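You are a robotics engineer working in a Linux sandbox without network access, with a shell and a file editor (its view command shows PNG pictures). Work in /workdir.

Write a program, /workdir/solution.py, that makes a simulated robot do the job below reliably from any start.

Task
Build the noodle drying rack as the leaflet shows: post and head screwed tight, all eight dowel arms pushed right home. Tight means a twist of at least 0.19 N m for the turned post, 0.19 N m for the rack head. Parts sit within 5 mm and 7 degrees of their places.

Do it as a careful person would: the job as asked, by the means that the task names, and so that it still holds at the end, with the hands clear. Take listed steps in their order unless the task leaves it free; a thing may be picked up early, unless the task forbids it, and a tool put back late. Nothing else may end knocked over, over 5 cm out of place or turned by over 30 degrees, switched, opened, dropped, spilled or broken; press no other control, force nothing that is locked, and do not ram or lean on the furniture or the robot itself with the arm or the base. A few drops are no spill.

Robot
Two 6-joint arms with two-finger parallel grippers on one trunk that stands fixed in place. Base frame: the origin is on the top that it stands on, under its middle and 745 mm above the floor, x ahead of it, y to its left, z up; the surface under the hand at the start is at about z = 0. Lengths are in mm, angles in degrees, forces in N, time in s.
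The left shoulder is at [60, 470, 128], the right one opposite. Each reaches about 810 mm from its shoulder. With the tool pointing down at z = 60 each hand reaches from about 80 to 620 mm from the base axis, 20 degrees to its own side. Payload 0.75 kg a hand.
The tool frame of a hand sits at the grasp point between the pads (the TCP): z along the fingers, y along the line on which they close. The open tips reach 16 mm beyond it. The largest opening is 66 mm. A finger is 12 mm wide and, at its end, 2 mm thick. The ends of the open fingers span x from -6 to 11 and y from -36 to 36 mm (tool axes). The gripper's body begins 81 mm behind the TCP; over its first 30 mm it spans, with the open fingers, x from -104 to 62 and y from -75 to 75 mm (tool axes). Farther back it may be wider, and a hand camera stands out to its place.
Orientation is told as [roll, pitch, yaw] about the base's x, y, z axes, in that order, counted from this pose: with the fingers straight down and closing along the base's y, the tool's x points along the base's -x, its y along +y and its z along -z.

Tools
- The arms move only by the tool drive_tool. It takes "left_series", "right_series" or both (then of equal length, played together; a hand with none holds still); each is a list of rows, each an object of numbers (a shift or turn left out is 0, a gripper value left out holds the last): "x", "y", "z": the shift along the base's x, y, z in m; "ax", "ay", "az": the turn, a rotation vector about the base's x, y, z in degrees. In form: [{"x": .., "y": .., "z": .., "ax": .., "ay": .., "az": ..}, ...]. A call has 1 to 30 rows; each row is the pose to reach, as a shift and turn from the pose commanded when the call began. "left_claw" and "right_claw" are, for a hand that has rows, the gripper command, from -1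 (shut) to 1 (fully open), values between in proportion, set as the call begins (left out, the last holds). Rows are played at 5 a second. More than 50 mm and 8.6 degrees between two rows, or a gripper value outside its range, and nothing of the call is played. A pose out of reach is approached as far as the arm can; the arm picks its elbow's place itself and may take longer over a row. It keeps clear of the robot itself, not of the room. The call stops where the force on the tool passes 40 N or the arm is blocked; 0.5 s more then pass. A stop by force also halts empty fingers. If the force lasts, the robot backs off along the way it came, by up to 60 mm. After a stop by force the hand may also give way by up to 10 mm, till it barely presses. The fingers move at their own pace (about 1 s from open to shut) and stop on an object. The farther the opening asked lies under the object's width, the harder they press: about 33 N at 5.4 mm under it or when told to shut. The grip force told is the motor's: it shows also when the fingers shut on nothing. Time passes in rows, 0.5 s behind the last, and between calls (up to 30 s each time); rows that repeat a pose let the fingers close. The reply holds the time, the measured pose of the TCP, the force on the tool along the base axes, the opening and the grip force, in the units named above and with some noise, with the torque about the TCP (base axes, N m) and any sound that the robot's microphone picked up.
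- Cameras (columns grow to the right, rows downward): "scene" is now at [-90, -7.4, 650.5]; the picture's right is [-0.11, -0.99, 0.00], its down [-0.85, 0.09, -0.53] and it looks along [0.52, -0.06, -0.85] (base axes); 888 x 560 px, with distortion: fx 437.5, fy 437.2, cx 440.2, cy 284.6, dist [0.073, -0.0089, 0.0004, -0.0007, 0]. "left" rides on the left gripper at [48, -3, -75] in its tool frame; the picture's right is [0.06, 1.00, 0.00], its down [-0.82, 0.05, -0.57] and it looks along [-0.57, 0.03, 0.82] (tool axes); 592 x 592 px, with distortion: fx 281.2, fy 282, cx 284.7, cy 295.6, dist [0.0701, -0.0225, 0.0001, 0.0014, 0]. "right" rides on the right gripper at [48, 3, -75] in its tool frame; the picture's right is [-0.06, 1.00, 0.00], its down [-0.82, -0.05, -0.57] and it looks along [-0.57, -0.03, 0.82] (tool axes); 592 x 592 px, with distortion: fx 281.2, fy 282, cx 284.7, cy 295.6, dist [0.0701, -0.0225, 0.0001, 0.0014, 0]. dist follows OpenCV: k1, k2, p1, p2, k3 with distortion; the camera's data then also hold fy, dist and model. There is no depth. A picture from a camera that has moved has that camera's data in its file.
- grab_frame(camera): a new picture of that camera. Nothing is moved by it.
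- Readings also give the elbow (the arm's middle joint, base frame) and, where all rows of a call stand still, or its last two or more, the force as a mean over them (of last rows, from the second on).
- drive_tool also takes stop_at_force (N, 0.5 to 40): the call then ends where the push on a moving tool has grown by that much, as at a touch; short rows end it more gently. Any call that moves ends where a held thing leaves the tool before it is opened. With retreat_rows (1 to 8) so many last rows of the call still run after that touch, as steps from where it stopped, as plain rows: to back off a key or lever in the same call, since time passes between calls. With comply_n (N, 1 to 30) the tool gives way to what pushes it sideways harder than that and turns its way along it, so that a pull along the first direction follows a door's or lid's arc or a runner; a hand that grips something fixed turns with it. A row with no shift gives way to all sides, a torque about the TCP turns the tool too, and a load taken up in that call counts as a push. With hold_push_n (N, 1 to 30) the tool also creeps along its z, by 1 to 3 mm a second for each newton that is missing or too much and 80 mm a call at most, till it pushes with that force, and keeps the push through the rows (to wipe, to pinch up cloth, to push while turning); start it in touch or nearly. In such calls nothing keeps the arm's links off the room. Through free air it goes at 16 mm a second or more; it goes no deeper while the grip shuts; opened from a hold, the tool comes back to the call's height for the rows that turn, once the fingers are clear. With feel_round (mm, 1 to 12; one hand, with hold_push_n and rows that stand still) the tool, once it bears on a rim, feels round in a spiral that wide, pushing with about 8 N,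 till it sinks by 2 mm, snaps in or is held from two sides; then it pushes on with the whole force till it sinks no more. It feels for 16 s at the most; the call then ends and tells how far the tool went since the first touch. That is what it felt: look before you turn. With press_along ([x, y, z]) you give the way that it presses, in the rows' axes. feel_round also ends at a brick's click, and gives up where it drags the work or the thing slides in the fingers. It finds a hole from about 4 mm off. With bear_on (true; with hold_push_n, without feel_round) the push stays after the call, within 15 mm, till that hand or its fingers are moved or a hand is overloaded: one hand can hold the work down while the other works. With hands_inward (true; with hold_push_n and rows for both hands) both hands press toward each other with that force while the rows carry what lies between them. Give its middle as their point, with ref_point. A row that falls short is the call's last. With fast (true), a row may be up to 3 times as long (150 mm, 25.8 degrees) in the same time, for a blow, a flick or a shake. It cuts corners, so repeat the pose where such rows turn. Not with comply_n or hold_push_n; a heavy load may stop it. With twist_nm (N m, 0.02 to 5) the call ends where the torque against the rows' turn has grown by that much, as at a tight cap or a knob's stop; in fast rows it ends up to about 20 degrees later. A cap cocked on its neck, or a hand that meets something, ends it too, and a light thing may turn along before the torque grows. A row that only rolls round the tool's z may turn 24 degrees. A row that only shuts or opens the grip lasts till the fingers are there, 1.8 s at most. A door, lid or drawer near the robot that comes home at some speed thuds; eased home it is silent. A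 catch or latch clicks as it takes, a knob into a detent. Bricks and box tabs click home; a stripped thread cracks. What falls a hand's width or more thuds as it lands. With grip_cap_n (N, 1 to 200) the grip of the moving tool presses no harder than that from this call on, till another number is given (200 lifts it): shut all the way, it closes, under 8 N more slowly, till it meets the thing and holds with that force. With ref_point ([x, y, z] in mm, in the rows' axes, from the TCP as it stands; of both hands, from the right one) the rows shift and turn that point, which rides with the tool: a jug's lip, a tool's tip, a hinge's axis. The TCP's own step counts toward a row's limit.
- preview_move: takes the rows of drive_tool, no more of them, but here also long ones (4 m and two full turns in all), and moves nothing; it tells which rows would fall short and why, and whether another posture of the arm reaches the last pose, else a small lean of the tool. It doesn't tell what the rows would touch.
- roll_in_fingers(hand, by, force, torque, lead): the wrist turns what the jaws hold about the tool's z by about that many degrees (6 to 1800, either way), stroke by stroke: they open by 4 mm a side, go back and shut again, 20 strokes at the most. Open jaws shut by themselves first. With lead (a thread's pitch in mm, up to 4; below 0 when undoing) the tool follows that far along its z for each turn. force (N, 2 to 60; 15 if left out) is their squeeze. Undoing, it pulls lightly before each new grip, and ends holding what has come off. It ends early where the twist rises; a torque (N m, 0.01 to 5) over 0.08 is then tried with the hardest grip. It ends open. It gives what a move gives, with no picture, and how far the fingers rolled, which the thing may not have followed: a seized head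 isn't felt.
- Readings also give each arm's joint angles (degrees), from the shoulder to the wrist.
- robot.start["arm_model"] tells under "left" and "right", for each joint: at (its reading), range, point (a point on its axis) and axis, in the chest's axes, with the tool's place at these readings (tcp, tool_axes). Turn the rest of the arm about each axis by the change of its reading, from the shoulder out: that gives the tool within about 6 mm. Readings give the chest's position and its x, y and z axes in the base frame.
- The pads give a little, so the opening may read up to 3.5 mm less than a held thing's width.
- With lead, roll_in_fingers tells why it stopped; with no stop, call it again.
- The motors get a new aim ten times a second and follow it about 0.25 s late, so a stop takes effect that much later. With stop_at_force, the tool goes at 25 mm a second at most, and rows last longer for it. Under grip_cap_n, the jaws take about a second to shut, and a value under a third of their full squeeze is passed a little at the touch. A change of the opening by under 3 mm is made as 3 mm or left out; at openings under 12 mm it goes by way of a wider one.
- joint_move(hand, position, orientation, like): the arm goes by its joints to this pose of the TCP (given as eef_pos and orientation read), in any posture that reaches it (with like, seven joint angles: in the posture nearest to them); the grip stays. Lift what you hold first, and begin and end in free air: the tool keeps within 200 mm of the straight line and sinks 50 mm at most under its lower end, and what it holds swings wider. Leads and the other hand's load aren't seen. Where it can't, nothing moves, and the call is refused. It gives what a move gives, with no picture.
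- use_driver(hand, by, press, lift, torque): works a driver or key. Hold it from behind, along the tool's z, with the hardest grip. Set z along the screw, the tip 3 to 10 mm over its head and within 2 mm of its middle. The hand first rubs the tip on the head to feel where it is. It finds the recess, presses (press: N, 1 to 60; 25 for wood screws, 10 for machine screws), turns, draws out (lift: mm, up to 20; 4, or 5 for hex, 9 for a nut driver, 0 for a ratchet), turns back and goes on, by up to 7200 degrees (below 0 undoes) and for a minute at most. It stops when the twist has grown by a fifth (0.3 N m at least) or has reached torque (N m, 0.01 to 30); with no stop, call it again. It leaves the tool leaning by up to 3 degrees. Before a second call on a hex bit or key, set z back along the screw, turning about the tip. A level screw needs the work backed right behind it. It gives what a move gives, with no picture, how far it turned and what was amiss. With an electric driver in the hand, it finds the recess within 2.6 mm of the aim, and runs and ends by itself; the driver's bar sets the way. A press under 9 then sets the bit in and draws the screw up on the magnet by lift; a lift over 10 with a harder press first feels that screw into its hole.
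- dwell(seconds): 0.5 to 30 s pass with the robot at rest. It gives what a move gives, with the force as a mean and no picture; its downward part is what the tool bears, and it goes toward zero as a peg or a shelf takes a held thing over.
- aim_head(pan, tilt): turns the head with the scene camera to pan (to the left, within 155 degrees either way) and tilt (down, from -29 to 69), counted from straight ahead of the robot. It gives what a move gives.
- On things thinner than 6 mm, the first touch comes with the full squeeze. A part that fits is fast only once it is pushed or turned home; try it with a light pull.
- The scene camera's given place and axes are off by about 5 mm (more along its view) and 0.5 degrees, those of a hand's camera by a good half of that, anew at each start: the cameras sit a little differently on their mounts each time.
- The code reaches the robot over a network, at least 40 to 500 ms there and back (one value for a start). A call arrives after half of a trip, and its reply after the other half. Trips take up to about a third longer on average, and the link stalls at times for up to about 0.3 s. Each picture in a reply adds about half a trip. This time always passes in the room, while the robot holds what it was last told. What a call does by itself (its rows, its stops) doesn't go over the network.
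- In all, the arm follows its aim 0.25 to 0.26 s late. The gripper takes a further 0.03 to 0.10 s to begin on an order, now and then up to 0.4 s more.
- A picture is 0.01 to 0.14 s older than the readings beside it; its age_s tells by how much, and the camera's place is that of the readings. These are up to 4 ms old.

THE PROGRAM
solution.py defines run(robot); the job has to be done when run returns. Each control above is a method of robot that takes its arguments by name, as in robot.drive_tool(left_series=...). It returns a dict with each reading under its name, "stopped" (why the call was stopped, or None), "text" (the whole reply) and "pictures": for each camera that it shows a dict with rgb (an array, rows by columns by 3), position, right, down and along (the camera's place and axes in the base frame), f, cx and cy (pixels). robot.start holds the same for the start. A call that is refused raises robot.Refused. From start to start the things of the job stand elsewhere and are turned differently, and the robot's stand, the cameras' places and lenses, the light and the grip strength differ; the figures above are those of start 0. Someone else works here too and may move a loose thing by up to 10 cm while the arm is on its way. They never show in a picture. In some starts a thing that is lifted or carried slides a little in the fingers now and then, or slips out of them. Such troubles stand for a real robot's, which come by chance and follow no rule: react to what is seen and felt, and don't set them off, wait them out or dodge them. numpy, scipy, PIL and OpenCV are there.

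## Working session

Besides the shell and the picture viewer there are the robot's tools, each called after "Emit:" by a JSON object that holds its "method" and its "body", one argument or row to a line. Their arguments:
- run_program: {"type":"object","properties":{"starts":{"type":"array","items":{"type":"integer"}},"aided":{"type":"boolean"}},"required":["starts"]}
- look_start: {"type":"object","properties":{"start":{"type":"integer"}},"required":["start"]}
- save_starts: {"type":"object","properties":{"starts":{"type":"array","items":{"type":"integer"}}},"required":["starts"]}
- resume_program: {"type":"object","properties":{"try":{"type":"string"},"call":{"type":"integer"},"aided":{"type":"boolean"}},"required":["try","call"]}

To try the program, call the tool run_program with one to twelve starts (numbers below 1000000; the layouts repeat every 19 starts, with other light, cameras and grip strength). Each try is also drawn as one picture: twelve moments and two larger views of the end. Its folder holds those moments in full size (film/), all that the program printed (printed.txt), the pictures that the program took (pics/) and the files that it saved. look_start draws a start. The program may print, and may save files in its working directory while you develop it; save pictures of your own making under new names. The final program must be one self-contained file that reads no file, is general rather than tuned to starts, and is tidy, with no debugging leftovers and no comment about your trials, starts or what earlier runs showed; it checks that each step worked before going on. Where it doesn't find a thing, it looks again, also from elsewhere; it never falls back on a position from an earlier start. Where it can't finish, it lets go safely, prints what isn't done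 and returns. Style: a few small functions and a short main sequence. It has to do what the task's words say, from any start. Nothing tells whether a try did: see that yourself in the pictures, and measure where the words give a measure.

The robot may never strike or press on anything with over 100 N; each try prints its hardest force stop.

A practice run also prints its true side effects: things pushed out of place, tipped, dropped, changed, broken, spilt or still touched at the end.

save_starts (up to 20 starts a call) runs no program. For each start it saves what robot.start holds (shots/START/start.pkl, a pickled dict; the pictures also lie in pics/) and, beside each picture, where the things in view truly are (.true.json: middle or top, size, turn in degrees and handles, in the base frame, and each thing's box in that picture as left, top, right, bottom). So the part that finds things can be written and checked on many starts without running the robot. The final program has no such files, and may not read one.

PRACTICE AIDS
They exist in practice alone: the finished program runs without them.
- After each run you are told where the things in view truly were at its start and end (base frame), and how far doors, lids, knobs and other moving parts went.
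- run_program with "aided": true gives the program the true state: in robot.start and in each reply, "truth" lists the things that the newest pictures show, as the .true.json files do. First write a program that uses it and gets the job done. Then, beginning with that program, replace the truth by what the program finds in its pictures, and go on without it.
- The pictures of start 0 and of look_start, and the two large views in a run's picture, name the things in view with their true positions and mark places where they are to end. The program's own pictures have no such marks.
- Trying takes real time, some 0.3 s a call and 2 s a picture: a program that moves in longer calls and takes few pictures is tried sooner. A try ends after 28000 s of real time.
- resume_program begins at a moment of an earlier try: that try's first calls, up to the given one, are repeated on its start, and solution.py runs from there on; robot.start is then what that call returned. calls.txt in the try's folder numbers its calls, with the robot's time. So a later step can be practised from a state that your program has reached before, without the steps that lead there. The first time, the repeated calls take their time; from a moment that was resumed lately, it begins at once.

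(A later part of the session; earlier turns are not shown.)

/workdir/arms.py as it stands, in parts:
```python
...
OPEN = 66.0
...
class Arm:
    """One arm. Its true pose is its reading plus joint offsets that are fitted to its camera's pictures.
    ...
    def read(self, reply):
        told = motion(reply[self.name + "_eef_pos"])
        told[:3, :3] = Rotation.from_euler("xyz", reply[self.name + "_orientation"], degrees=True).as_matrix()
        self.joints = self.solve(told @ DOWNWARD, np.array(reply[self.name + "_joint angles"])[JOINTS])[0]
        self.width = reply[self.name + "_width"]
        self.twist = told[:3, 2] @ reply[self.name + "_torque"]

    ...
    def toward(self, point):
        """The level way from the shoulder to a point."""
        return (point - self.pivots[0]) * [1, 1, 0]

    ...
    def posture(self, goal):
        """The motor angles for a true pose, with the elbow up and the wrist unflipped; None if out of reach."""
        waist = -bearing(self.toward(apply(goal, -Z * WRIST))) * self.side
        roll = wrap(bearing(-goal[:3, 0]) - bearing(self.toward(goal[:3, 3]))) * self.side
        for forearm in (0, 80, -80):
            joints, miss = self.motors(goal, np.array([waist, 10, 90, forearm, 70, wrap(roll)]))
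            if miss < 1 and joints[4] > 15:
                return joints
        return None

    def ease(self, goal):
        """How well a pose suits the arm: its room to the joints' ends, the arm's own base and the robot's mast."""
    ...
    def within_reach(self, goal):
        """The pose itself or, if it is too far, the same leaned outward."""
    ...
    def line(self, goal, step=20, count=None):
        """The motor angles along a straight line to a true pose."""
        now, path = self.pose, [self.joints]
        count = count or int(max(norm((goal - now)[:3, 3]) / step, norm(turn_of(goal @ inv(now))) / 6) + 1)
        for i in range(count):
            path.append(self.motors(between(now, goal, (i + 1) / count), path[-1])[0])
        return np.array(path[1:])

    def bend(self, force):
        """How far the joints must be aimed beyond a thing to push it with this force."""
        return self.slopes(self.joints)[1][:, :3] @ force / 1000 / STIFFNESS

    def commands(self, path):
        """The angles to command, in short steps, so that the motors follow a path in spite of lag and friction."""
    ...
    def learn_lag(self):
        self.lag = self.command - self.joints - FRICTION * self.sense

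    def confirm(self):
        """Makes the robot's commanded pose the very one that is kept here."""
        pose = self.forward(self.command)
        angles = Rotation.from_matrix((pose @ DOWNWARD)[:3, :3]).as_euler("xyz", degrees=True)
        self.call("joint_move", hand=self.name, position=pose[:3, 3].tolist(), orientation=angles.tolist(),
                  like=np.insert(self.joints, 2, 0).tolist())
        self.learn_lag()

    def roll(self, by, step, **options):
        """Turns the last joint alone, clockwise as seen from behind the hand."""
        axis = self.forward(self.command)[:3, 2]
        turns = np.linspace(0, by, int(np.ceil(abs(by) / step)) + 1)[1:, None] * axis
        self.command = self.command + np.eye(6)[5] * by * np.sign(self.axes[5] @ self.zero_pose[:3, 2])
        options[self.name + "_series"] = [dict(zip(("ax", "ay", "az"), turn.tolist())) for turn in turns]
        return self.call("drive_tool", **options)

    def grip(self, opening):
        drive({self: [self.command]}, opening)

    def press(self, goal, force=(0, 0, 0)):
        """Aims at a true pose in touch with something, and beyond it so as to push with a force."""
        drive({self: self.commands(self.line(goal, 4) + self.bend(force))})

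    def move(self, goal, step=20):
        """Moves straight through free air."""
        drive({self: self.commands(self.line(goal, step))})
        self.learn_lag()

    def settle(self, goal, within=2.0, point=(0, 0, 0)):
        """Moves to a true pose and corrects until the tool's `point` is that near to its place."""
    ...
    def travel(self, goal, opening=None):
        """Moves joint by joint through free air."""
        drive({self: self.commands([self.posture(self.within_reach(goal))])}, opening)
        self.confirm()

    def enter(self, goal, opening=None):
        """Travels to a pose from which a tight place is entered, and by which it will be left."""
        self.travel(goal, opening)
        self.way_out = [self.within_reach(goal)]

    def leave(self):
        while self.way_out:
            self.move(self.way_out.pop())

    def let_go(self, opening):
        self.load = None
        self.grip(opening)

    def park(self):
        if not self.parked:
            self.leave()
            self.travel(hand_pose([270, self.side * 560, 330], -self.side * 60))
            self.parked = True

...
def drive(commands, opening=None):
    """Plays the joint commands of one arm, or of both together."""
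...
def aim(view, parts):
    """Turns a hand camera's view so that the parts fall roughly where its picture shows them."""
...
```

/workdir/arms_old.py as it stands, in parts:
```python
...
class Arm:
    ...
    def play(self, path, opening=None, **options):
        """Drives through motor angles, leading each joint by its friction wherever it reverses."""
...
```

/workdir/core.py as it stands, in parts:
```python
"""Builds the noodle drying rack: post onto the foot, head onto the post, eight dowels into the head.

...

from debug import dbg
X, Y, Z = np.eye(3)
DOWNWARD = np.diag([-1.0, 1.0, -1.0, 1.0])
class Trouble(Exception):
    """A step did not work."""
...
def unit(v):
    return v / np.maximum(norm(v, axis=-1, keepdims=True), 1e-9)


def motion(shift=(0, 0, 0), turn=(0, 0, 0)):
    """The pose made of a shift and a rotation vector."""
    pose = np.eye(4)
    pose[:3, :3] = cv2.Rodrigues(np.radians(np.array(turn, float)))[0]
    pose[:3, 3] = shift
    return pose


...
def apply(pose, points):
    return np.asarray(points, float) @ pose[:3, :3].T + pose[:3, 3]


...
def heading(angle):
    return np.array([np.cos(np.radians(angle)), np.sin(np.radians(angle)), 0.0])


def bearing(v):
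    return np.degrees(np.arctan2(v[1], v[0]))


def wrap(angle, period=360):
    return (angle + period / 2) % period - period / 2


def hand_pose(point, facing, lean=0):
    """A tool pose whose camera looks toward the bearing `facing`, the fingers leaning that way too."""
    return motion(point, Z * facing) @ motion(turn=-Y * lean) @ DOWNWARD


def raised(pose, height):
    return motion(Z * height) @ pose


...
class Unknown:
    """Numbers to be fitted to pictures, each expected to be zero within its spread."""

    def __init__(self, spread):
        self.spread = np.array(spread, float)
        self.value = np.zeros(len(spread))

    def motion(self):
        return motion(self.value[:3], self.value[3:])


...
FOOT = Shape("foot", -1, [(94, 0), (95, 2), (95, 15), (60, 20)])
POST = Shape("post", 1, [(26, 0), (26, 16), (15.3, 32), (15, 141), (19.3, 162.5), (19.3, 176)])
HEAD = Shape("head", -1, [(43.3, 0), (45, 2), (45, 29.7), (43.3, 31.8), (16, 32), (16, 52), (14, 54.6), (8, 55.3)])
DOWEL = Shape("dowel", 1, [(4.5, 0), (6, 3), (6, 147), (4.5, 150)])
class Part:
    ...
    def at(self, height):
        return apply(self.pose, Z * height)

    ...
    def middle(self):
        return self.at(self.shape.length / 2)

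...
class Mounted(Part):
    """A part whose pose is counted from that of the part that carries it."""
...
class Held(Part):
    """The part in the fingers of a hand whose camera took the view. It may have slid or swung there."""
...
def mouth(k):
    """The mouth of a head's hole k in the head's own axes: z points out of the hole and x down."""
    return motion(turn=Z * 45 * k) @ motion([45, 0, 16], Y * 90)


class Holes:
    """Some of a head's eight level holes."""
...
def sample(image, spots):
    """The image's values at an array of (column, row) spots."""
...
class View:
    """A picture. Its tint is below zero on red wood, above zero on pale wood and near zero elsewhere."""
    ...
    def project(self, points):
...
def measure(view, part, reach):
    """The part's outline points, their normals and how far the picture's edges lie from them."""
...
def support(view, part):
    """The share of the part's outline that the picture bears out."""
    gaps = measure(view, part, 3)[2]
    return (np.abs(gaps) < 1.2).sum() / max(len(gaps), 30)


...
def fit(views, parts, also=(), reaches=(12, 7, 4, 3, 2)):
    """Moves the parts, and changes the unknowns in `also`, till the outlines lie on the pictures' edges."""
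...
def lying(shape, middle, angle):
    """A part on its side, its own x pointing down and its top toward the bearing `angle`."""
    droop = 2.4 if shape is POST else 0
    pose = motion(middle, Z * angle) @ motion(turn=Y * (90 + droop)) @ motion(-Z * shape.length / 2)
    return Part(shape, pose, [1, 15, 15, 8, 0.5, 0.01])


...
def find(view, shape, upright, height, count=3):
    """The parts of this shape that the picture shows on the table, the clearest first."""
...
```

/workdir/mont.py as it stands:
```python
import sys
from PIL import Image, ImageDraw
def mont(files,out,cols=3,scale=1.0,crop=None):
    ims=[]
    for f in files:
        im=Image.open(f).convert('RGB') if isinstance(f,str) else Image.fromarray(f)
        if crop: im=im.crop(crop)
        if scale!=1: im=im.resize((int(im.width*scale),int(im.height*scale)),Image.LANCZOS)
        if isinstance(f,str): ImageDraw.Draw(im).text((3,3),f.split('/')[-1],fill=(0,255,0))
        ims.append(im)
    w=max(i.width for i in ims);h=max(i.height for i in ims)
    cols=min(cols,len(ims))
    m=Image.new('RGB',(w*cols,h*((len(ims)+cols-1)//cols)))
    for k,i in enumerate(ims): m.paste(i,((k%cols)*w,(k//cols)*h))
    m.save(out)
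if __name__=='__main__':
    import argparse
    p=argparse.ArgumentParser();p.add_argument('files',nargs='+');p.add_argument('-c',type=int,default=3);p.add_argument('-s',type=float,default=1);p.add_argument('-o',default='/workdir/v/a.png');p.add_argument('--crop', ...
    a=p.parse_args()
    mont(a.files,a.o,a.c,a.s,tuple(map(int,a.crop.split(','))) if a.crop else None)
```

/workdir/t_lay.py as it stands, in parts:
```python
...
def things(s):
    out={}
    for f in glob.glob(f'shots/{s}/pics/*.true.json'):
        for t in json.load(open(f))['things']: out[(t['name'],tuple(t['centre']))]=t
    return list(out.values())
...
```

```bash
cd /workdir && sed -i 's/if miss < 1 and joints\[4\] > 15:/if miss < 1 and joints[2] > 28 and joints[4] > 15:/' arms.py && cat > task.py <<'E'
from arms import *
# ---------------------------------------------------------------- the workplace

SEAT = {FOOT: 0, POST: 26, HEAD: 202}
STUD = 13.5
TOP_GRIP = {FOOT: (42, 8), POST: (176, 38), HEAD: (47, 32)}
HOLE_DEPTH = 22
TIGHT = 0.4


class Rack:
    """The foot and what a picture shows on it: the post, the head, and the dowels by their hole's number."""

    def __init__(self, view, foot):
        self.foot, self.parts, self.spokes = foot, [foot], {}
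        post, head = (Mounted(shape, foot, motion(Z * (SEAT[shape] + 2)), [0.7, 0.7, 3, 0.3, 0.3, 5])
                      for shape in (POST, HEAD))
        for part in (post, head):
            fit([view], [foot, part], reaches=(5, 3, 2))
        dbg(('  rack', foot.at(0), *[support(view, p) for p in (foot, post, head)], post.at(0), head.at(0)))
        if support(view, head) > 0.35:
            self.parts += [post, head]
            self.find_spokes(view)
        elif support(view, post) > 0.45:
            self.parts += [post]

    @property
    def top(self):
        return self.parts[-1]

    def find_spokes(self, view):
        head = self.top
        angles = np.arange(360)
        rays, hub = np.array([heading(angle) for angle in angles]), head.at(16)
        pale = np.clip(sample(view.tint, view.project(hub - Z * 6 + rays[:, None] * np.arange(120, 160, 5)[:, None])), 0, 0.15)
        pale = pale.mean(axis=1)
        rim = sample(view.light, view.project(hub + rays[:, None] * 44)).ravel()
        dark = np.clip(gaussian_filter1d(rim, 15, mode="wrap") - rim, 0, None) * (rays @ unit(view.pose[:3, 3] - hub) > 0.3)
        score = gaussian_filter1d((4 * pale + dark).reshape(8, 45).sum(axis=0), 2, mode="wrap")
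        head.rough = head.rough @ motion(turn=Z * (score.argmax() - bearing(head.pose[:3, 0])))
        for k in range(8):
            if pale[score.argmax() + 45 * k] > 0.06:
                spoke = Mounted(DOWEL, head, mouth(k) @ motion(-Z * HOLE_DEPTH, Y * 3.2), [0.3, 0.3, 8, 1.5, 0.4, 0.01])
                fit([view], [spoke, *self.parts], reaches=(8, 5, 3, 2))
                dbg(('    spoke', k, pale[score.argmax() + 45 * k], support(view, spoke), spoke.offset.value[2]))
                if support(view, spoke) > 0.35:
                    self.spokes[k] = spoke
        fit([view], self.features(), reaches=(4, 3, 2))
        dbg(('    yaw', bearing(head.pose[:3, 0]), score.argmax(), score.max(), np.median(score), head.at(0)))

    def features(self):
        """All that there is to see of the rack."""
        empty = [k for k in range(8) if k not in self.spokes]
        return [*self.parts, *self.spokes.values()] + [Holes(self.top, empty)] * (self.top.shape is HEAD)

    def socket(self, k):
        return self.top.pose @ mouth(k)

    def is_home(self, k):
        """Whether hole k has its dowel right home. That shows best where the dowel points to one side."""
        sideways = abs(self.socket(k)[1, 2]) > 0.9
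        return k in self.spokes and self.spokes[k].offset.value[2] < (1.6 if sideways else 4)


def overlaps(view, part, other):
    """Whether the part's middle falls on the other's axis in the picture."""
    axis = view.project([other.at(height) for height in np.linspace(0, other.shape.length, 30)])
    return norm(axis - view.project(part.middle), axis=1).min() < 10


class Bench:
    """The two arms, the scene camera and what they find on the table."""

    def __init__(self, robot):
        self.robot = robot
        self.arms = left, right = Arm(robot, "left"), Arm(robot, "right")
        left.other, right.other = right, left
        self.mount = Unknown([3, 3, 5, 0.5, 0.5, 0.5])

    def nearest(self, point):
        return min(self.arms, key=lambda arm: norm(arm.toward(point)))

    def look(self):
        return View(self.robot.grab_frame(camera="scene")["pictures"]["scene"], self.mount)

    def overview(self):
        for arm in self.arms:
            arm.park()
        return self.look()

    def search(self, view, finder, what):
        """What the finder gives for this view or, failing that, for views of the hands from above."""
        found = finder(view)
        for arm in self.arms:
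            for x, y, facing in ((330, 330, -30), (250, 330, 100), (330, 200, -90)):
                if not found:
                    arm.travel(hand_pose([x, arm.side * y, 330], arm.side * facing, -15))
                    found = finder(arm.look())
            arm.park()
        if not found:
            raise Trouble(f"{what} is nowhere to be seen")
        return found

    def survey(self):
        """An overview, and the rack as it stands."""
        view = self.overview()
        return view, Rack(view, self.search(view, lambda v: loose(v, FOOT), "the foot")[0])


def loose(view, shape):
    """The parts of this shape that stand or lie on the table, the clearest first."""
    if shape is not DOWEL:
        return find(view, shape, shape is not POST, {FOOT: 12, POST: 23, HEAD: 22}[shape])
    return find(view, DOWEL, False, 20, 16)


def loose_parts(view):
    """The foot, post, head and dowels, as far as the picture shows them on the table."""
    parts = [part for shape in (FOOT, POST, HEAD) for part in loose(view, shape)[:1]]
    return parts + [dowel for dowel in loose(view, DOWEL) if not any(overlaps(view, dowel, part) for part in parts)]


def calibrate(bench):
    """Fits the arms' joint offsets and the cameras' mounts to pictures of the parts from several sides."""
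    for unknown in [bench.mount] + [u for arm in bench.arms for u in (arm.offsets, arm.mount)]:
        unknown.value[:] = 0
    views = [bench.overview()]
    parts = loose_parts(views[0])
    if len(parts) < 4:
        raise Trouble("too few parts are to be seen")
    for arm in bench.arms:
        for x, y, z, facing, lean in ((220, 240, 200, -90, 0), (200, 260, 190, -20, -10), (290, 270, 180, -160, 5),
                                      (200, 180, 200, 60, -15), (220, 280, 150, -90, 15)):
            arm.travel(hand_pose([x, arm.side * y, z], arm.side * facing, lean))
            views.append(arm.look())
            aim(views[-1], parts)
            fit(views, parts, [u for view in views for u in view.unknowns], reaches=(16, 10, 5))
        arm.park()
    fit(views, parts, [u for view in views for u in view.unknowns], reaches=(6, 4, 3, 2, 2))
    borne_out = [np.mean(np.abs(np.concatenate([measure(view, part, 3)[2] for part in parts])) < 1.2) for view in views]
    dbg(('  calibrated', len(parts), (np.array(borne_out) * 100).round(), bench.mount.value, *[a.offsets.value for a in bench.arms]))
    dbg(('  plays', np.array([norm(v.play.value[:3]) for v in views[1:]]), [p.middle for p in parts[:3]]))
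    return np.sort(borne_out)[2] > 0.45


# ---------------------------------------------------------------- handling

def reach_for(arm, part, pose, opening, around=(), heights=(80, 28)):
    """Brings the open hand down to a pose round a part, and looks again on the way. Gives the grasp."""
    grasp = inv(part.pose) @ pose
    arm.enter(raised(pose, max(heights[0], 230 - pose[2, 3])), opening)
    for height in heights:
        arm.settle(arm.within_reach(raised(part.pose @ grasp, height)), 4)
        view = arm.look()
        before = part.middle
        fit([view], [part, *around], reaches=(20, 12, 7, 4, 3, 2))
        dbg(('  hover', arm.name, part.shape.name, height, support(view, part), part.middle, part.middle - before))
        if support(view, part) < 0.4:
            raise Trouble(f"the {part.shape.name} is not where it was")
    arm.settle(arm.within_reach(raised(part.pose @ grasp, 24)), 2.5)
    arm.settle(part.pose @ grasp, 1.5)
    return grasp


def shut_on(arm, part, width):
    arm.grip(0)
    if not -4.5 < arm.width - width < 2:
        raise Trouble(f"the {arm.name} hand has not got the {part.shape.name}")


def take(arm, part, pose, opening, width):
    """Grips a loose part."""
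    grasp = reach_for(arm, part, pose, opening)
    shut_on(arm, part, width)
    arm.load, arm.held = part, inv(grasp)


def release(arm, opening):
    """Opens the hand and draws it back along its fingers."""
    arm.let_go(opening)
    arm.move(arm.within_reach(arm.pose @ motion(-Z * 35)))


def put_down(arm, place):
    """Lowers the load onto the table and lets go."""
    goal = place @ inv(arm.held)
    arm.settle(raised(goal, 8), 2.5)
    arm.press(raised(goal, -2))
    release(arm, arm.width + 20)


def put_back(arm):
    """Returns the load to where it lay."""
    place = arm.load.pose
    arm.leave()
    arm.enter(raised(place @ inv(arm.held), 0 if arm.load.shape is FOOT else 200))
    put_down(arm, place)


def sight(bench, arms, rack):
    """Finds from new pictures how the loads sit in the fingers and just where the rack stands."""
    views = [bench.look()] + [arm.look() for arm in arms]
    loads = [Held(view) for view in views[1:]]
    fit(views[:1], rack.features(), reaches=(8, 5, 3))
    for load in loads:
        fit([load.view], [load], reaches=(24, 16, 10, 6, 3, 2))
    fit(views, rack.features() + loads, reaches=(8, 5, 3, 2, 2))
    for load in loads:
        dbg(('  sight', load.view.arm.name, load.offset.value, load.view.play.value, support(load.view, load), support(views[0], load),
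             'rack', support(load.view, rack.top), support(views[0], rack.top), rack.top.at(0), 'origin', load.at(0)))
        if support(load.view, load) < 0.35:
            raise Trouble(f"the {load.shape.name} does not sit in the hand as it should")
        load.view.arm.held = inv(load.view.arm.pose) @ load.pose
    if max(support(views[0], part) for part in rack.parts) < 0.35:
        raise Trouble("the rack is not where it was")


def before(arm, socket, gap):
    """The tool's pose at which the load's end is so far in front of a socket."""
    return socket @ motion(Z * gap) @ inv(arm.held)


def offset_from(arm, socket):
    """Where the load's end is, in the socket's axes."""
    return (inv(socket) @ arm.pose @ arm.held)[:3, 3]


def guide(sockets, gaps):
    """Brings each arm's load up to its socket in short steps, correcting the soft joints on the way."""
    for gap in gaps:
        drive({arm: arm.commands(arm.line(before(arm, socket, gap), count=2)) for arm, socket in sockets.items()})
        for arm in sockets:
            arm.learn_lag()
    dbg(('  guided', *[offset_from(arm, socket) for arm, socket in sockets.items()]))


# ---------------------------------------------------------------- foot, post and head

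def room_at(points, parts):
    """How far the foot's rim would be from the other parts and from the dowels' rests."""
    room = np.full(len(points), 40.0)
    for part in parts:
        axis = np.array([part.at(height)[:2] for height in np.linspace(0, part.shape.length, 12)])
        margin = 22 if part.shape is DOWEL else part.shape.profile[:, 0].max()
        room = np.minimum(room, norm(points[:, None, :2] - axis, axis=2).min(axis=1) - margin - 95)
    return room


def is_handy(bench, point, slack=0):
    """Whether a rack there has its arms clear of the mast, and its head within reach from above."""
    return point[0] > 212 - slack and abs(point[1]) < 70 + slack and norm(bench.nearest(point).toward(point)) < 478 + slack


def place_foot(bench):
    view, rack = bench.survey()
    foot = rack.foot
    if is_handy(bench, foot.at(0), 8):
        return True
    others = [part for part in loose_parts(view) if part.shape is not FOOT]
    spots = np.array([[x, y, 0] for x in range(214, 300, 4) for y in range(-68, 70, 4)], float)
    spots = spots[[is_handy(bench, spot) for spot in spots]]
    spot = spots[np.argmax(room_at(spots, others) - 0.1 * norm(spots - foot.at(0), axis=1))]
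    height = 10 if room_at(np.linspace(foot.at(0), spot), others).min() > 0 else 70
    arm = bench.nearest((foot.at(0) + spot) / 2)
    facing = bearing(arm.toward(spot))
    dbg(('  spot', spot, height, arm.name, room_at(spot[None], others)))
    take(arm, foot, arm.within_reach(hand_pose(foot.at(TOP_GRIP[FOOT][0]), facing)), 40, TOP_GRIP[FOOT][1])
    arm.way_out = []
    arm.settle(raised(arm.pose, height), 4)
    arm.settle(motion(spot + Z * height) @ inv(arm.held), 4)
    put_down(arm, motion(spot))
    arm.move(raised(arm.pose, 100))
    return False


def fetch(bench, view, shape):
    """Picks up the post by its shaft or the head by its knob. Gives the arm that holds it."""
    part = bench.search(view, lambda v: loose(v, shape), "the " + shape.name)[0]
    arm = bench.nearest(part.middle)
    if shape is POST:
        poses = [hand_pose(part.at(105) + Z * 2, bearing(-part.axis), lean) for lean in (15, 25, 5, 35)]
    else:
        poses = [hand_pose(part.at(48), -arm.side * facing, 25) for facing in (90, 60, 30, 0, 120)]
    take(arm, part, max(poses, key=arm.ease), 54, 30 if shape is POST else 32)
    arm.way_out = [arm.within_reach(raised(arm.pose, 250))]
    arm.leave()
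    return arm


def set_on_stud(bench, arm, rack):
    """Lowers the load onto the rack's stud, and lets go once it has dropped over it."""
    shape = arm.load.shape
    height = SEAT[shape] + STUD

    def socket(yaw):
        return motion(rack.top.at(0) * [1, 1, 0] + Z * height, Z * yaw)

    def suits(yaw):
        pose = before(arm, socket(yaw), 10)
        return arm.ease(pose) - abs(wrap(bearing(pose[:3, 2]) + arm.side * 100)) / 20

    yaw = max(range(0, 360, 10), key=suits)
    arm.enter(before(arm, socket(yaw), 110 if shape is POST else 45))
    dbg(('  yaw', yaw, bearing(arm.pose[:3, 2]), arm.joints))
    for aside in ((0, 0), (0, 0), (2, 0), (-2, 0), (0, 2), (0, -2)):
        arm.settle(before(arm, socket(yaw), 28), 3, arm.held[:3, 3])
        sight(bench, [arm], rack)
        stud = socket(yaw) @ motion([*aside, 0])
        guide({arm: stud}, (22, 16, 11, 7, 3))
        arm.press(before(arm, stud, -14))
        dbg(('  pressed', offset_from(arm, stud)))
        sight(bench, [arm], rack)
        end = offset_from(arm, socket(yaw))
        dbg(('  on stud', end))
        if end[2] < -5 and norm(end[:2]) < 4:
            arm.press(before(arm, socket(yaw), end[2]))
            release(arm, 60)
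            arm.way_out = [arm.within_reach(raised(arm.pose @ motion(-Z * 70), 20))] * (shape is POST)
            return
    raise Trouble(f"the {shape.name} does not go onto its stud")


def reach_for_top(bench, rack, turn):
    """Brings the nearer hand round the rack's top from above, ready to turn it by so much. Gives that arm."""
    part = rack.top
    arm = bench.nearest(part.at(0))
    height, width = TOP_GRIP[part.shape]
    pose = hand_pose(part.at(height), bearing(arm.toward(part.at(0))) + turn / 2)
    reach_for(arm, part, pose, width + 24, rack.parts[:-1], heights=(45,))
    return arm


def screw_tight(bench, rack):
    """Turns the top part down its stud, stroke by stroke, till it resists with more than enough twist."""
    part, arm = rack.top, reach_for_top(bench, rack, 270)
    height, width = TOP_GRIP[part.shape]
    facing, level, seated = bearing(-arm.pose[:3, 0]), SEAT[part.shape] + height, False

    def upright(z, facing):
        return hand_pose([*arm.pose[:2, 3], z], facing)

    for stroke in range(14):
        shut_on(arm, part, width)
        z = level + max(0, 5 - stroke)
        arm.press(upright(z, facing), -Z * (10 if seated else 6))
        twists = [0, 0]
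        while seated and len(twists) < 17 and min(twists[-2:]) < TIGHT:
            arm.roll(4, 4)
            twists.append(arm.twist)
        tight = min(twists[-2:]) > 0.8 * TIGHT
        if not tight:
            seated = bool(arm.roll(270 - 4 * (len(twists) - 2), 18, twist_nm=0.12)) or stroke > 8
        dbg(('  stroke', stroke, arm.pose[:3, 3], seated, arm.twist, round(arm.joints[5]), (np.array(twists[2:]) * 100).round()))
        arm.press(upright(z, bearing(-arm.pose[:3, 0])))
        if tight:
            release(arm, width + 24)
            return
        arm.grip(width + 14)
        arm.roll((bearing(-arm.pose[:3, 0]) - facing + 30) % -360 - 30 if stroke < 0 else -((facing - bearing(-arm.pose[:3, 0]) + 30) % 360 - 30), 23)
        if seated:
            arm.confirm()
    raise Trouble(f"the {part.shape.name} does not get tight")


def mount(bench, shape):
    view, rack = bench.survey()
    if rack.top.shape is shape:
        screw_tight(bench, rack)
        return True
    set_on_stud(bench, fetch(bench, view, shape), rack)
    return False


# ---------------------------------------------------------------- dowels

def turn_rack(bench, rack, angle):
    """Turns the whole rack by its knob, the way that tightens the screws."""
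    arm = reach_for_top(bench, rack, angle)
    shut_on(arm, rack.top, TOP_GRIP[HEAD][1])
    arm.roll(angle + 2, 10)
    arm.press(arm.pose)
    release(arm, 56)


def dowel_grasp(dowel, lean):
    """The tool's pose for a dowel whose first end is to go into the hole."""
    depth = 9 if dowel.middle[2] > 13 else 11.5
    return hand_pose(dowel.at(100), bearing(-dowel.axis), lean) @ motion(-Z * depth)


def fetch_dowel(bench, view, arm, rack, socket):
    """Picks up the dowel on this arm's side that is nearest to the rack, and holds it in front of a hole."""
    def finder(view):
        dowels = [dowel for dowel in loose(view, DOWEL) if bench.nearest(dowel.middle) is arm
                  and not any(overlaps(view, dowel, part) for part in [*rack.parts, *rack.spokes.values()])]
        return sorted(dowels, key=lambda dowel: norm((dowel.middle - rack.foot.middle)[:2]))

    found = bench.search(view, finder, f"a dowel for the {arm.name} hand")
    dbg(('  dowels', arm.name, [(d.middle[:2].round().tolist(), round(d.support, 2)) for d in found]))
    angle = wrap(bearing(found[0].axis), 180) + 180
    options = [(lying(DOWEL, found[0].middle, angle + flip), lean) for lean in (25, 15, 35) for flip in (0, 180)]
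    dowel, lean = max(options, key=lambda option: arm.ease(dowel_grasp(*option)))
    take(arm, dowel, dowel_grasp(dowel, lean), 30, 12)
    arm.move(raised(arm.pose, 80))
    arm.enter(raised(before(arm, socket, 150), 15))


def regrip_dowel(arm, rack, k):
    """Takes hold of the dowel that is already in hole k."""
    spoke = rack.spokes[k]
    grasp = reach_for(arm, spoke, dowel_grasp(spoke, 25), 30, rack.parts, heights=(60, 28))
    shut_on(arm, spoke, 12)
    arm.load, arm.held = None, inv(grasp)


def push_home(bench, rack, holes):
    """Pushes two opposite dowels in at once, so that each hand backs the other."""
    def sockets(arms):
        return {arm: rack.socket(holes[arm]) for arm in arms}

    def gaps():
        return {arm: offset_from(arm, socket)[2] for arm, socket in sockets(holes).items()}

    for _ in range(4):
        outside = [arm for arm in holes if arm.load]
        if outside:
            for arm, socket in sockets(outside).items():
                arm.settle(before(arm, socket, 45), 2, arm.held[:3, 3])
            sight(bench, outside, rack)
            guide(sockets(outside), (35, 27, 20, 14, 9, 4))
        start = gaps()
        for gap, force in ((-1, 0), (-6, 0), (-11, 0), (-16, 0), (-22, 0), (-25, 4), (-25, 8)):
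            drive({arm: arm.commands(arm.line(before(arm, socket, min(gap, start[arm])), count=2) + arm.bend(-socket[:3, 2] * force))
                   for arm, socket in sockets(holes).items()})
            dbg(('    push', gap, force, *[offset_from(arm, socket) for arm, socket in sockets(holes).items()]))
        fit([bench.look()], rack.features(), reaches=(16, 10, 5, 3, 2))
        end = gaps()
        dbg(('  pushed', list(end.values()), rack.top.at(0)))
        drive({arm: arm.commands(arm.line(before(arm, socket, end[arm]), count=2)) for arm, socket in sockets(holes).items()})
        for arm in holes:
            if end[arm] < -12:
                arm.load = None
        if not any(arm.load for arm in holes):
            break
    for arm in holes:
        if not arm.load:
            arm.let_go(28)
    for arm in holes:
        if not arm.load:
            arm.move(raised(arm.pose, 45))
            arm.way_out = [motion(rack.socket(holes[arm])[:3, 2] * 120) @ arm.pose]
    if any(arm.load for arm in holes):
        raise Trouble("a dowel does not go into its hole")


def add_dowels(bench):
    view, rack = bench.survey()
    if rack.top.shape is not HEAD:
        raise Trouble("the head is not to be seen on the post")
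    turns = [(bearing(rack.socket(k)[:3, 2]) - 78) % 180 - 12 for k in range(8) if not rack.is_home(k)]
    if not turns:
        return True
    turn = min(turns, key=lambda turn: abs(turn - 80) * (turn > 12))
    if turn > 12:
        turn_rack(bench, rack, turn)
        return False
    holes = {arm: max(range(8), key=lambda k: arm.side * rack.socket(k)[1, 2]) for arm in bench.arms}
    for arm, k in holes.items():
        if k not in rack.spokes:
            fetch_dowel(bench, view, arm, rack, rack.socket(k))
    for arm, k in holes.items():
        if k in rack.spokes:
            regrip_dowel(arm, rack, k)
    push_home(bench, rack, holes)
    return False


# ---------------------------------------------------------------- the job

def clear_hands(bench):
    """After trouble: whatever the hands hold goes back onto the table, and they go aside."""
    for arm in bench.arms:
        for _ in range(3):
            try:
                if arm.load:
                    put_back(arm)
                elif not arm.parked:
                    arm.let_go(min(arm.width + 25, OPEN))
                arm.park()
                break
            except (Trouble, bench.robot.Refused) as trouble:
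                print("Trouble:", trouble)


def persist(bench, step, rounds):
    """Repeats a step, which looks at the state of things and does what is missing, till it reports success."""
    for _ in range(rounds):
        dbg_checkpoint(bench)
        try:
            if step(bench):
                return True
        except (Trouble, bench.robot.Refused) as trouble:
            print("Trouble:", trouble)
            clear_hands(bench)
    return False


STEPS = [("getting its bearings", calibrate, 3),
         ("moving the foot within reach", place_foot, 5),
         ("screwing on the post", lambda bench: mount(bench, POST), 7),
         ("screwing on the head", lambda bench: mount(bench, HEAD), 7),
         ("pushing in the dowels", add_dowels, 24)]


def run(robot):
    bench = Bench(robot)
    for i, (name, step, rounds) in enumerate(STEPS):
        if not persist(bench, step, rounds):
            clear_hands(bench)
            print("Not done:", ", ".join(name for name, _, _ in STEPS[i:]))
            return
    print("The rack is built.")
E
python3 - <<'E'
s=open('/workdir/task.py').read()
s=s.replace("arm.roll((bearing(-arm.pose[:3, 0]) - facing + 30) % -360 - 30 if stroke < 0 else -((facing - bearing(-arm.pose[:3, 0]) + 30) % 360 - 30), 23)","arm.roll(30 - (facing - bearing(-arm.pose[:3, 0]) + 30) % 360, 23)")
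open('/workdir/task.py','w').write(s)
s=open('/workdir/core.py').read()
s=s.replace("from debug import dbg\n","from debug import dbg, dbg_checkpoint\n")
open('/workdir/core.py','w').write(s)
E
cat > debug.py <<'E'
import numpy as np, pickle, time
np.set_printoptions(suppress=True,precision=1,linewidth=250)
S=dict(n=0,step=0)
def dbg(*a):
    if len(a)==1:
        if not a[0]: return
        a=a[0] if isinstance(a[0],tuple) else a
    f=lambda x: round(float(x),2) if isinstance(x,(float,np.floating)) else [f(y) for y in x] if isinstance(x,list) else x
    print(f"[{S['n']}]",*[f(x) for x in a])
def dbg_checkpoint(bench):
    if 'spy' not in S: return
    pickle.dump((S['step'],bench),open(f"ck_{S['n']}.pkl",'wb')); print(f"== step {S['step']} call {S['n']} t {S.get('t')} cpu {time.process_time():.0f}")
class Spy:
    """counts calls, logs stops and changes of the truth"""
    def __init__(s,robot,n=0):
        s.r=robot; S['n']=n; S['spy']=1; s.start=robot.start; s.Refused=robot.Refused; s.seen={}; s.fresh=False; s.log(robot.start,True)
    def log(s,r,quiet=False):
        T=r.get('truth') or []
        hd=[t for t in T if t['name']=='rack head' and t['centre'][2]>150]
        for t in T:
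            key=(t['name'],*t['centre'],t['yaw'],t['tilt'])
            old=s.seen.setdefault(t['name'],[])
            if any(max(abs(a-b) for a,b in zip(key[1:],o[1:]))<1.1 for o in old): continue
            if t['name'] in('dowel arm','dowel rest'): old.append(key)
            else: old[:]=[key]
            extra=''
            if t['name']=='dowel arm' and hd and t['centre'][2]>150:
                d=np.array(t['centre'])-hd[0]['centre']; extra='r %.1f az %.0f'%(np.hypot(*d[:2]),np.degrees(np.arctan2(d[1],d[0])))
            if not quiet: print(f"[{S['n']}]      T",t['name'],[int(x) for x in t['centre']],'yaw',int(t['yaw']),'tilt',t['tilt'],[int(x) for x in t['foot_top_z']],extra)
    def __getattr__(s,k):
        if k.startswith('__'): raise AttributeError(k)
        f=getattr(s.r,k)
        def g(**a):
            S['n']+=1; r=f(**a); S['t']=r.get('time_s',S.get('t'))
            if k=='grab_frame': s.fresh=True; return r
            if s.fresh: s.log(r); s.fresh=False
            if r['stopped']: print(f"[{S['n']}]   !",r['stopped'][:150])
            for l in r['text'].split('\n'):
                if l and not l.startswith(('left','right','time_s','chest','head pan','stopped','truth')): print(f"[{S['n']}]   ~",l[:160])
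            return r
        return g
    def __reduce__(s): return (int,())
def devrun(robot,task,resume=None,upto=9):
    if resume:
        first,bench=pickle.load(open(f'/workdir/runs/{resume[0]}/ck_{resume[1]}.pkl','rb')); robot=Spy(robot,resume[1]); bench.robot=robot
        for a in bench.arms: a.robot=robot
    else: first=0; bench=task.Bench(Spy(robot))
    for i,(name,step,rounds) in enumerate(task.STEPS):
        if i<first or i>upto: continue
        S['step']=i
        if not task.persist(bench,step,rounds):
            task.clear_hands(bench); print('Not done',name); return
    print('BUILT')
E
cat > solution.py <<'E'
import sys; sys.path.insert(0,'/workdir')
import task, debug
def run(robot):
    debug.devrun(robot,task)
E
cat > t_plan.py <<'E'
import os; os.environ['OMP_NUM_THREADS']='1'
from task import *
from t_lay import things
import pickle
def boxdist(P,t):
    q=apply(inv(motion(t['centre'],Z*t['yaw'])),P); d=np.abs(q)-np.array(t['size'])/2
    return (norm(np.maximum(d,0),axis=1)+np.minimum(d.max(axis=1),0)).min()
G=np.array([[x,y,z] for x in np.linspace(-104,62,9) for y in np.linspace(-75,75,9) for z in(-81,-111)]+[[x,y,z] for x in(-35,35,65) for y in(-30,30) for z in(-130,-160,-200)])
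for s in range(19):
    class Rb: start=pickle.load(open(f'/workdir/shots/{s}/start.pkl','rb'))
    b=Bench(Rb); T=things(s); obs=[t for t in T if 'leaf' in t['name'] or 'sem' in t['name']]
    view=View(Rb.start['pictures']['scene'],b.mount); out=[]
    for t in T:
        c=np.array(t['centre'],float); arm=b.nearest(c)
        if t['name']=='dowel arm':
            angle=wrap(t['yaw'],180)+180
            options=[(lying(DOWEL,c,angle+flip),lean) for lean in(25,15,35) for flip in(0,180)]
            e=[arm.ease(dowel_grasp(*o)) for o in options]; i=int(np.argmax(e)); out.append(f'{i}:{e[i]:.0f}')
        if t['name']=='rack head':
            poses=[hand_pose(c*[1,1,0]+Z*48,-arm.side*f,25) for f in(90,60,30,0,120)]; e=[arm.ease(p) for p in poses]; i=int(np.argmax(e))
            out.append(f'head {i}:{e[i]:.0f} clear {min([boxdist(apply(poses[i],G),o) for o in obs]+[99]):.0f}')
    p=loose(view,POST)
    if p:
        part=p[0]; arm=b.nearest(part.middle); poses=[hand_pose(part.at(105)+Z*2,bearing(-part.axis),lean) for lean in(15,25,5,35)]; e=[arm.ease(p) for p in poses]; i=int(np.argmax(e))
        out.append(f'post {i}:{e[i]:.0f} {arm.posture(poses[i])} clear {[round(min([boxdist(apply(q,G),o) for o in obs]+[99])) for q in poses]}')
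    print(s,' '.join(out))
arm=b.arms[0]
for y in(-40,-20,20,40):
  held=inv(hand_pose([0,0,25],180,15))@lying(POST,[-17,0,23],0).pose; arm.held=held
  r=[]
  for yaw in range(0,360,10):
    pose=before(arm,motion([214,y,40],Z*yaw),10); e=arm.ease(pose)
    if e>0: r.append((round(bearing(pose[:3,2])),round(e),arm.posture(pose).round().tolist()))
  print(y,r)
E
python3 t_plan.py
```

```text
0 1:13 3:25 0:25 0:25 0:25 0:25 3:25 1:14 head 0:25 clear 26 post 0:25 [ 13.1  20.2 104.9  18.4  54.1 -92.6] clear [99, 99, 99, 99]
1 3:13 3:24 3:25 0:25 1:25 1:25 0:25 0:25 head 4:25 clear 32 post 0:25 [ 22.7  33.8  81.1 -14.8  57.7  63.8] clear [99, 99, 99, 99]
2 1:9 3:16 3:25 0:25 2:16 2:14 2:12 2:11 head 0:25 clear -6 post 0:25 [ 21.6  10.2 120.5  19.6  45.2 -81.1] clear [99, 99, 99, 99]
3 5:10 1:20 0:25 0:25 0:25 0:25 1:18 5:11 head 4:25 clear -10 post 0:25 [  -3.7   10.7  119.9   11.2   61.2 -145. ] clear [99, 99, 99, 99]
4 0:25 0:25 0:25 0:25 0:25 0:25 0:25 5:14 head 0:25 clear -1
5 3:7 3:14 3:21 3:25 0:25 4:25 5:5 5:-14 head 4:25 clear 8 post 0:25 [  26.    29.3   89.1   12.    71.7 -134.8] clear [99, 99, 99, 99]
6 5:14 1:25 0:25 0:25 3:25 3:21 3:14 3:7 head 4:25 clear -23 post 0:25 [ 32.2  16.8 110.3 -18.8  52.8  95.4] clear [99, 99, 99, 99]
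7 3:1 3:7 3:14 3:20 1:25 0:25 0:25 5:12 head 0:25 clear 23 post 2:2 [  26.1   43.9   61.6    0.9   79.4 -170.3] clear [99, 99, 99, 99]
8 2:10 2:6 3:10 2:17 0:25 3:25 3:24 3:19 head 0:25 clear 7
9 2:13 2:15 2:17 3:21 3:6 1:0 2:8 1:0 head 0:25 clear 20 post 2:0 [ 20.1  50.6  48.9  -0.6  85.4 172. ] clear [6, 6, 9, 6]
10 3:3 3:11 3:17 3:23 1:25 0:25 0:25 5:17 head 0:25 clear 25 post 2:25 [ 36.2  19.4 104.5  -4.4  52.6  47. ] clear [99, 99, 99, 99]
11 2:12 2:13 2:15 3:17 0:25 0:25 1:24 5:9 head 0:25 clear 47 post 0:25 [ 14.1  33.4  81.9 -12.7  73.8 129.7] clear [99, 99, 99, 99]
12 3:9 3:16 3:22 3:25 0:25 0:25 0:24 0:4 head 4:25 clear -53 post 2:25 [ 17.4  13.5 114.    2.2  47.9 -21.2] clear [99, 99, 99, 99]
13 3:23 3:25 1:25 0:25 2:14 2:12 2:11 2:10 head 0:25 clear 99 post 0:0 [  28.1    9.   122.2    0.4   63.7 -172. ] clear [99, 99, 99, 99]
14 5:18 0:25 0:25 1:25 3:23 3:17 3:11 3:3 head 4:25 clear -55 post 2:25 [ 18.2   5.5 125.7   4.2  44.9 -40. ] clear [99, 99, 99, 99]
15 3:25 3:25 0:25 1:25 0:25 0:25 1:25 3:25 head 0:25 clear 8 post 2:13 [ -1.6  13.5 114.   -2.3  57.1 158.5] clear [99, 99, 99, 99]
16 5:16 0:25 0:25 0:25 0:25 0:25 0:25 3:25 head 0:25 clear 80 post 2:24 [  8.    3.5 128.3  -4.4  44.4  41.3] clear [99, 99, 99, 99]
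17 0:5 0:25 0:25 1:25 0:25 0:25 1:24 1:3 head 4:25 clear -33 post 1:25 [  -4.    -6.7  146.2   35.7   46.3 -116. ] clear [99, 99, 99, 99]
18 5:-1 5:20 0:25 0:25 2:12 2:11 2:11 2:11 head 0:25 clear -2 post 0:25 [ 19.   30.6  87.1 -16.9  61.8  92.3] clear [99, 99, 99, 99]
-40 [(10, 10, [94.0, 47.0, 61.0, -74.0, 99.0, -69.0]), (20, 7, [93.0, 56.0, 43.0, -73.0, 110.0, -75.0]), (-170, 6, [54.0, 61.0, 34.0, 74.0, 114.0, 79.0]), (-160, 17, [52.0, 50.0, 55.0, 73.0, 103.0, 71.0]), (-150, 25, [52.0, 42.0, 70.0, 75.0, 93.0, 67.0]), (-140, 25, [51.0, 36.0, 82.0, 79.0, 83.0, 63.0]), (-130, 25, [52.0, 30.0, 92.0, 85.0, 73.0, 60.0]), (-120, 25, [53.0, 25.0, 101.0, 93.0, 64.0, 56.0]), (-110, 25, [56.0, 20.0, 109.0, 104.0, 55.0, 50.0]), (-100, 25, [59.0, 17.0, 115.0, 117.0, 46.0, 43.0]), (-90, 18, [64.0, 14.0, 119.0, 136.0, 38.0, 31.0]), (-80, 11, [69.0, 12.0, 122.0, 161.0, 33.0, 14.0]), (-70, 1, [75.0, 12.0, 122.0, -171.0, 32.0, -7.0]), (-60, 16, [81.0, 13.0, 121.0, -144.0, 36.0, -26.0]), (-50, 11, [86.0, 16.0, 117.0, -123.0, 43.0, -39.0]), (-40, 7, [90.0, 19.0, 111.0, -108.0, 51.0, -48.0]), (-30, 11, [92.0, 23.0, 104.0, -97.0, 61.0, -54.0])]
-20 [(10, 4, [94.0, 43.0, 69.0, -73.0, 98.0, -66.0]), (20, 6, [93.0, 50.0, 55.0, -71.0, 109.0, -70.0]), (30, 4, [92.0, 60.0, 35.0, -73.0, 119.0, -77.0]), (-170, 9, [53.0, 54.0, 46.0, 71.0, 114.0, 72.0]), (-160, 20, [51.0, 46.0, 62.0, 72.0, 103.0, 67.0]), (-150, 25, [50.0, 39.0, 75.0, 75.0, 93.0, 64.0]), (-140, 25, [50.0, 33.0, 87.0, 79.0, 84.0, 61.0]), (-130, 25, [50.0, 28.0, 97.0, 85.0, 75.0, 58.0]), (-120, 25, [52.0, 23.0, 105.0, 93.0, 65.0, 54.0]), (-110, 25, [54.0, 18.0, 113.0, 103.0, 56.0, 49.0]), (-100, 25, [57.0, 14.0, 119.0, 117.0, 48.0, 42.0]), (-90, 20, [62.0, 11.0, 123.0, 135.0, 40.0, 31.0]), (-80, 13, [68.0, 10.0, 126.0, 159.0, 35.0, 15.0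]), (-60, 17, [80.0, 10.0, 125.0, -146.0, 37.0, -24.0]), (-50, 14, [85.0, 13.0, 121.0, -125.0, 44.0, -37.0]), (-40, 7, [90.0, 16.0, 116.0, -110.0, 52.0, -46.0]), (-30, 7, [93.0, 20.0, 109.0, -98.0, 61.0, -52.0]), (-20, 3, [94.0, 25.0, 101.0, -89.0, 70.0, -56.0])]
20 [(20, 3, [94.0, 41.0, 72.0, -69.0, 106.0, -62.0]), (30, 7, [92.0, 48.0, 59.0, -67.0, 115.0, -64.0]), (-170, 10, [50.0, 46.0, 62.0, 67.0, 113.0, 63.0]), (-160, 19, [48.0, 40.0, 74.0, 69.0, 104.0, 61.0]), (-150, 25, [47.0, 34.0, 85.0, 73.0, 95.0, 59.0]), (-140, 25, [47.0, 28.0, 95.0, 78.0, 86.0, 56.0]), (-130, 25, [47.0, 23.0, 105.0, 84.0, 77.0, 54.0]), (-120, 25, [48.0, 18.0, 113.0, 92.0, 68.0, 51.0]), (-110, 25, [50.0, 14.0, 120.0, 102.0, 60.0, 46.0]), (-100, 25, [54.0, 10.0, 126.0, 115.0, 51.0, 40.0]), (-90, 24, [59.0, 6.0, 131.0, 133.0, 44.0, 31.0]), (-80, 16, [65.0, 4.0, 134.0, 156.0, 38.0, 16.0]), (-60, 19, [79.0, 5.0, 133.0, -150.0, 39.0, -20.0]), (-50, 25, [85.0, 7.0, 130.0, -128.0, 45.0, -33.0]), (-40, 15, [90.0, 10.0, 125.0, -112.0, 53.0, -42.0]), (-30, 7, [93.0, 14.0, 119.0, -100.0, 62.0, -48.0]), (-20, 6, [95.0, 19.0, 111.0, -90.0, 70.0, -52.0]), (-10, 4, [96.0, 24.0, 103.0, -82.0, 79.0, -55.0])]
40 [(30, 9, [92.0, 43.0, 68.0, -65.0, 114.0, -60.0]), (180, 0, [51.0, 49.0, 56.0, 64.0, 123.0, 62.0]), (-170, 10, [49.0, 43.0, 68.0, 65.0, 113.0, 60.0]), (-160, 19, [47.0, 37.0, 79.0, 68.0, 104.0, 58.0]), (-150, 25, [46.0, 31.0, 90.0, 72.0, 96.0, 56.0]), (-140, 25, [45.0, 26.0, 99.0, 77.0, 87.0, 54.0]), (-130, 25, [45.0, 21.0, 108.0, 83.0, 78.0, 52.0]), (-120, 25, [46.0, 16.0, 116.0, 91.0, 70.0, 49.0]), (-110, 25, [48.0, 11.0, 124.0, 101.0, 62.0, 45.0]), (-100, 25, [51.0, 7.0, 130.0, 114.0, 53.0, 40.0]), (-90, 25, [56.0, 4.0, 135.0, 131.0, 45.0, 31.0]), (-80, 19, [63.0, 2.0, 138.0, 153.0, 39.0, 17.0]), (-60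, 20, [78.0, 2.0, 138.0, -152.0, 40.0, -18.0]), (-50, 25, [85.0, 4.0, 134.0, -130.0, 46.0, -32.0]), (-40, 22, [90.0, 7.0, 129.0, -113.0, 54.0, -40.0]), (-30, 12, [93.0, 12.0, 123.0, -100.0, 62.0, -46.0]), (-20, 7, [95.0, 16.0, 116.0, -90.0, 71.0, -50.0]), (-10, 10, [96.0, 21.0, 108.0, -83.0, 79.0, -52.0])]
```

```bash
cd /workdir && ls runs/018_start0/film runs/018_start0/pics | head -40; python3 mont.py $(ls runs/018_start0/film/* | tail -2) $(ls runs/018_start0/pics/*scene.png | tail -1) $(ls runs/016_start0/film/* | sed -n 3p) -c 2
```

```text
runs/018_start0/film:
00_472s.png
01_472s.png
02_478s.png
03_478s.png
04_485s.png
05_485s.png
06_493s.png
07_493s.png
08_497s.png
09_497s.png
10_497s.png
11_497s.png

runs/018_start0/pics:
296_scene.json
296_scene.png
297_left.json
297_left.png
298_right.json
298_right.png
305_left.json
305_left.png
306_right.json
306_right.png
307_scene.json
307_scene.png
315_left.json
315_left.png
316_right.json
316_right.png
317_scene.json
317_scene.png
321_left.json
321_left.png
322_right.json
322_right.png
323_scene.json
323_scene.png
```

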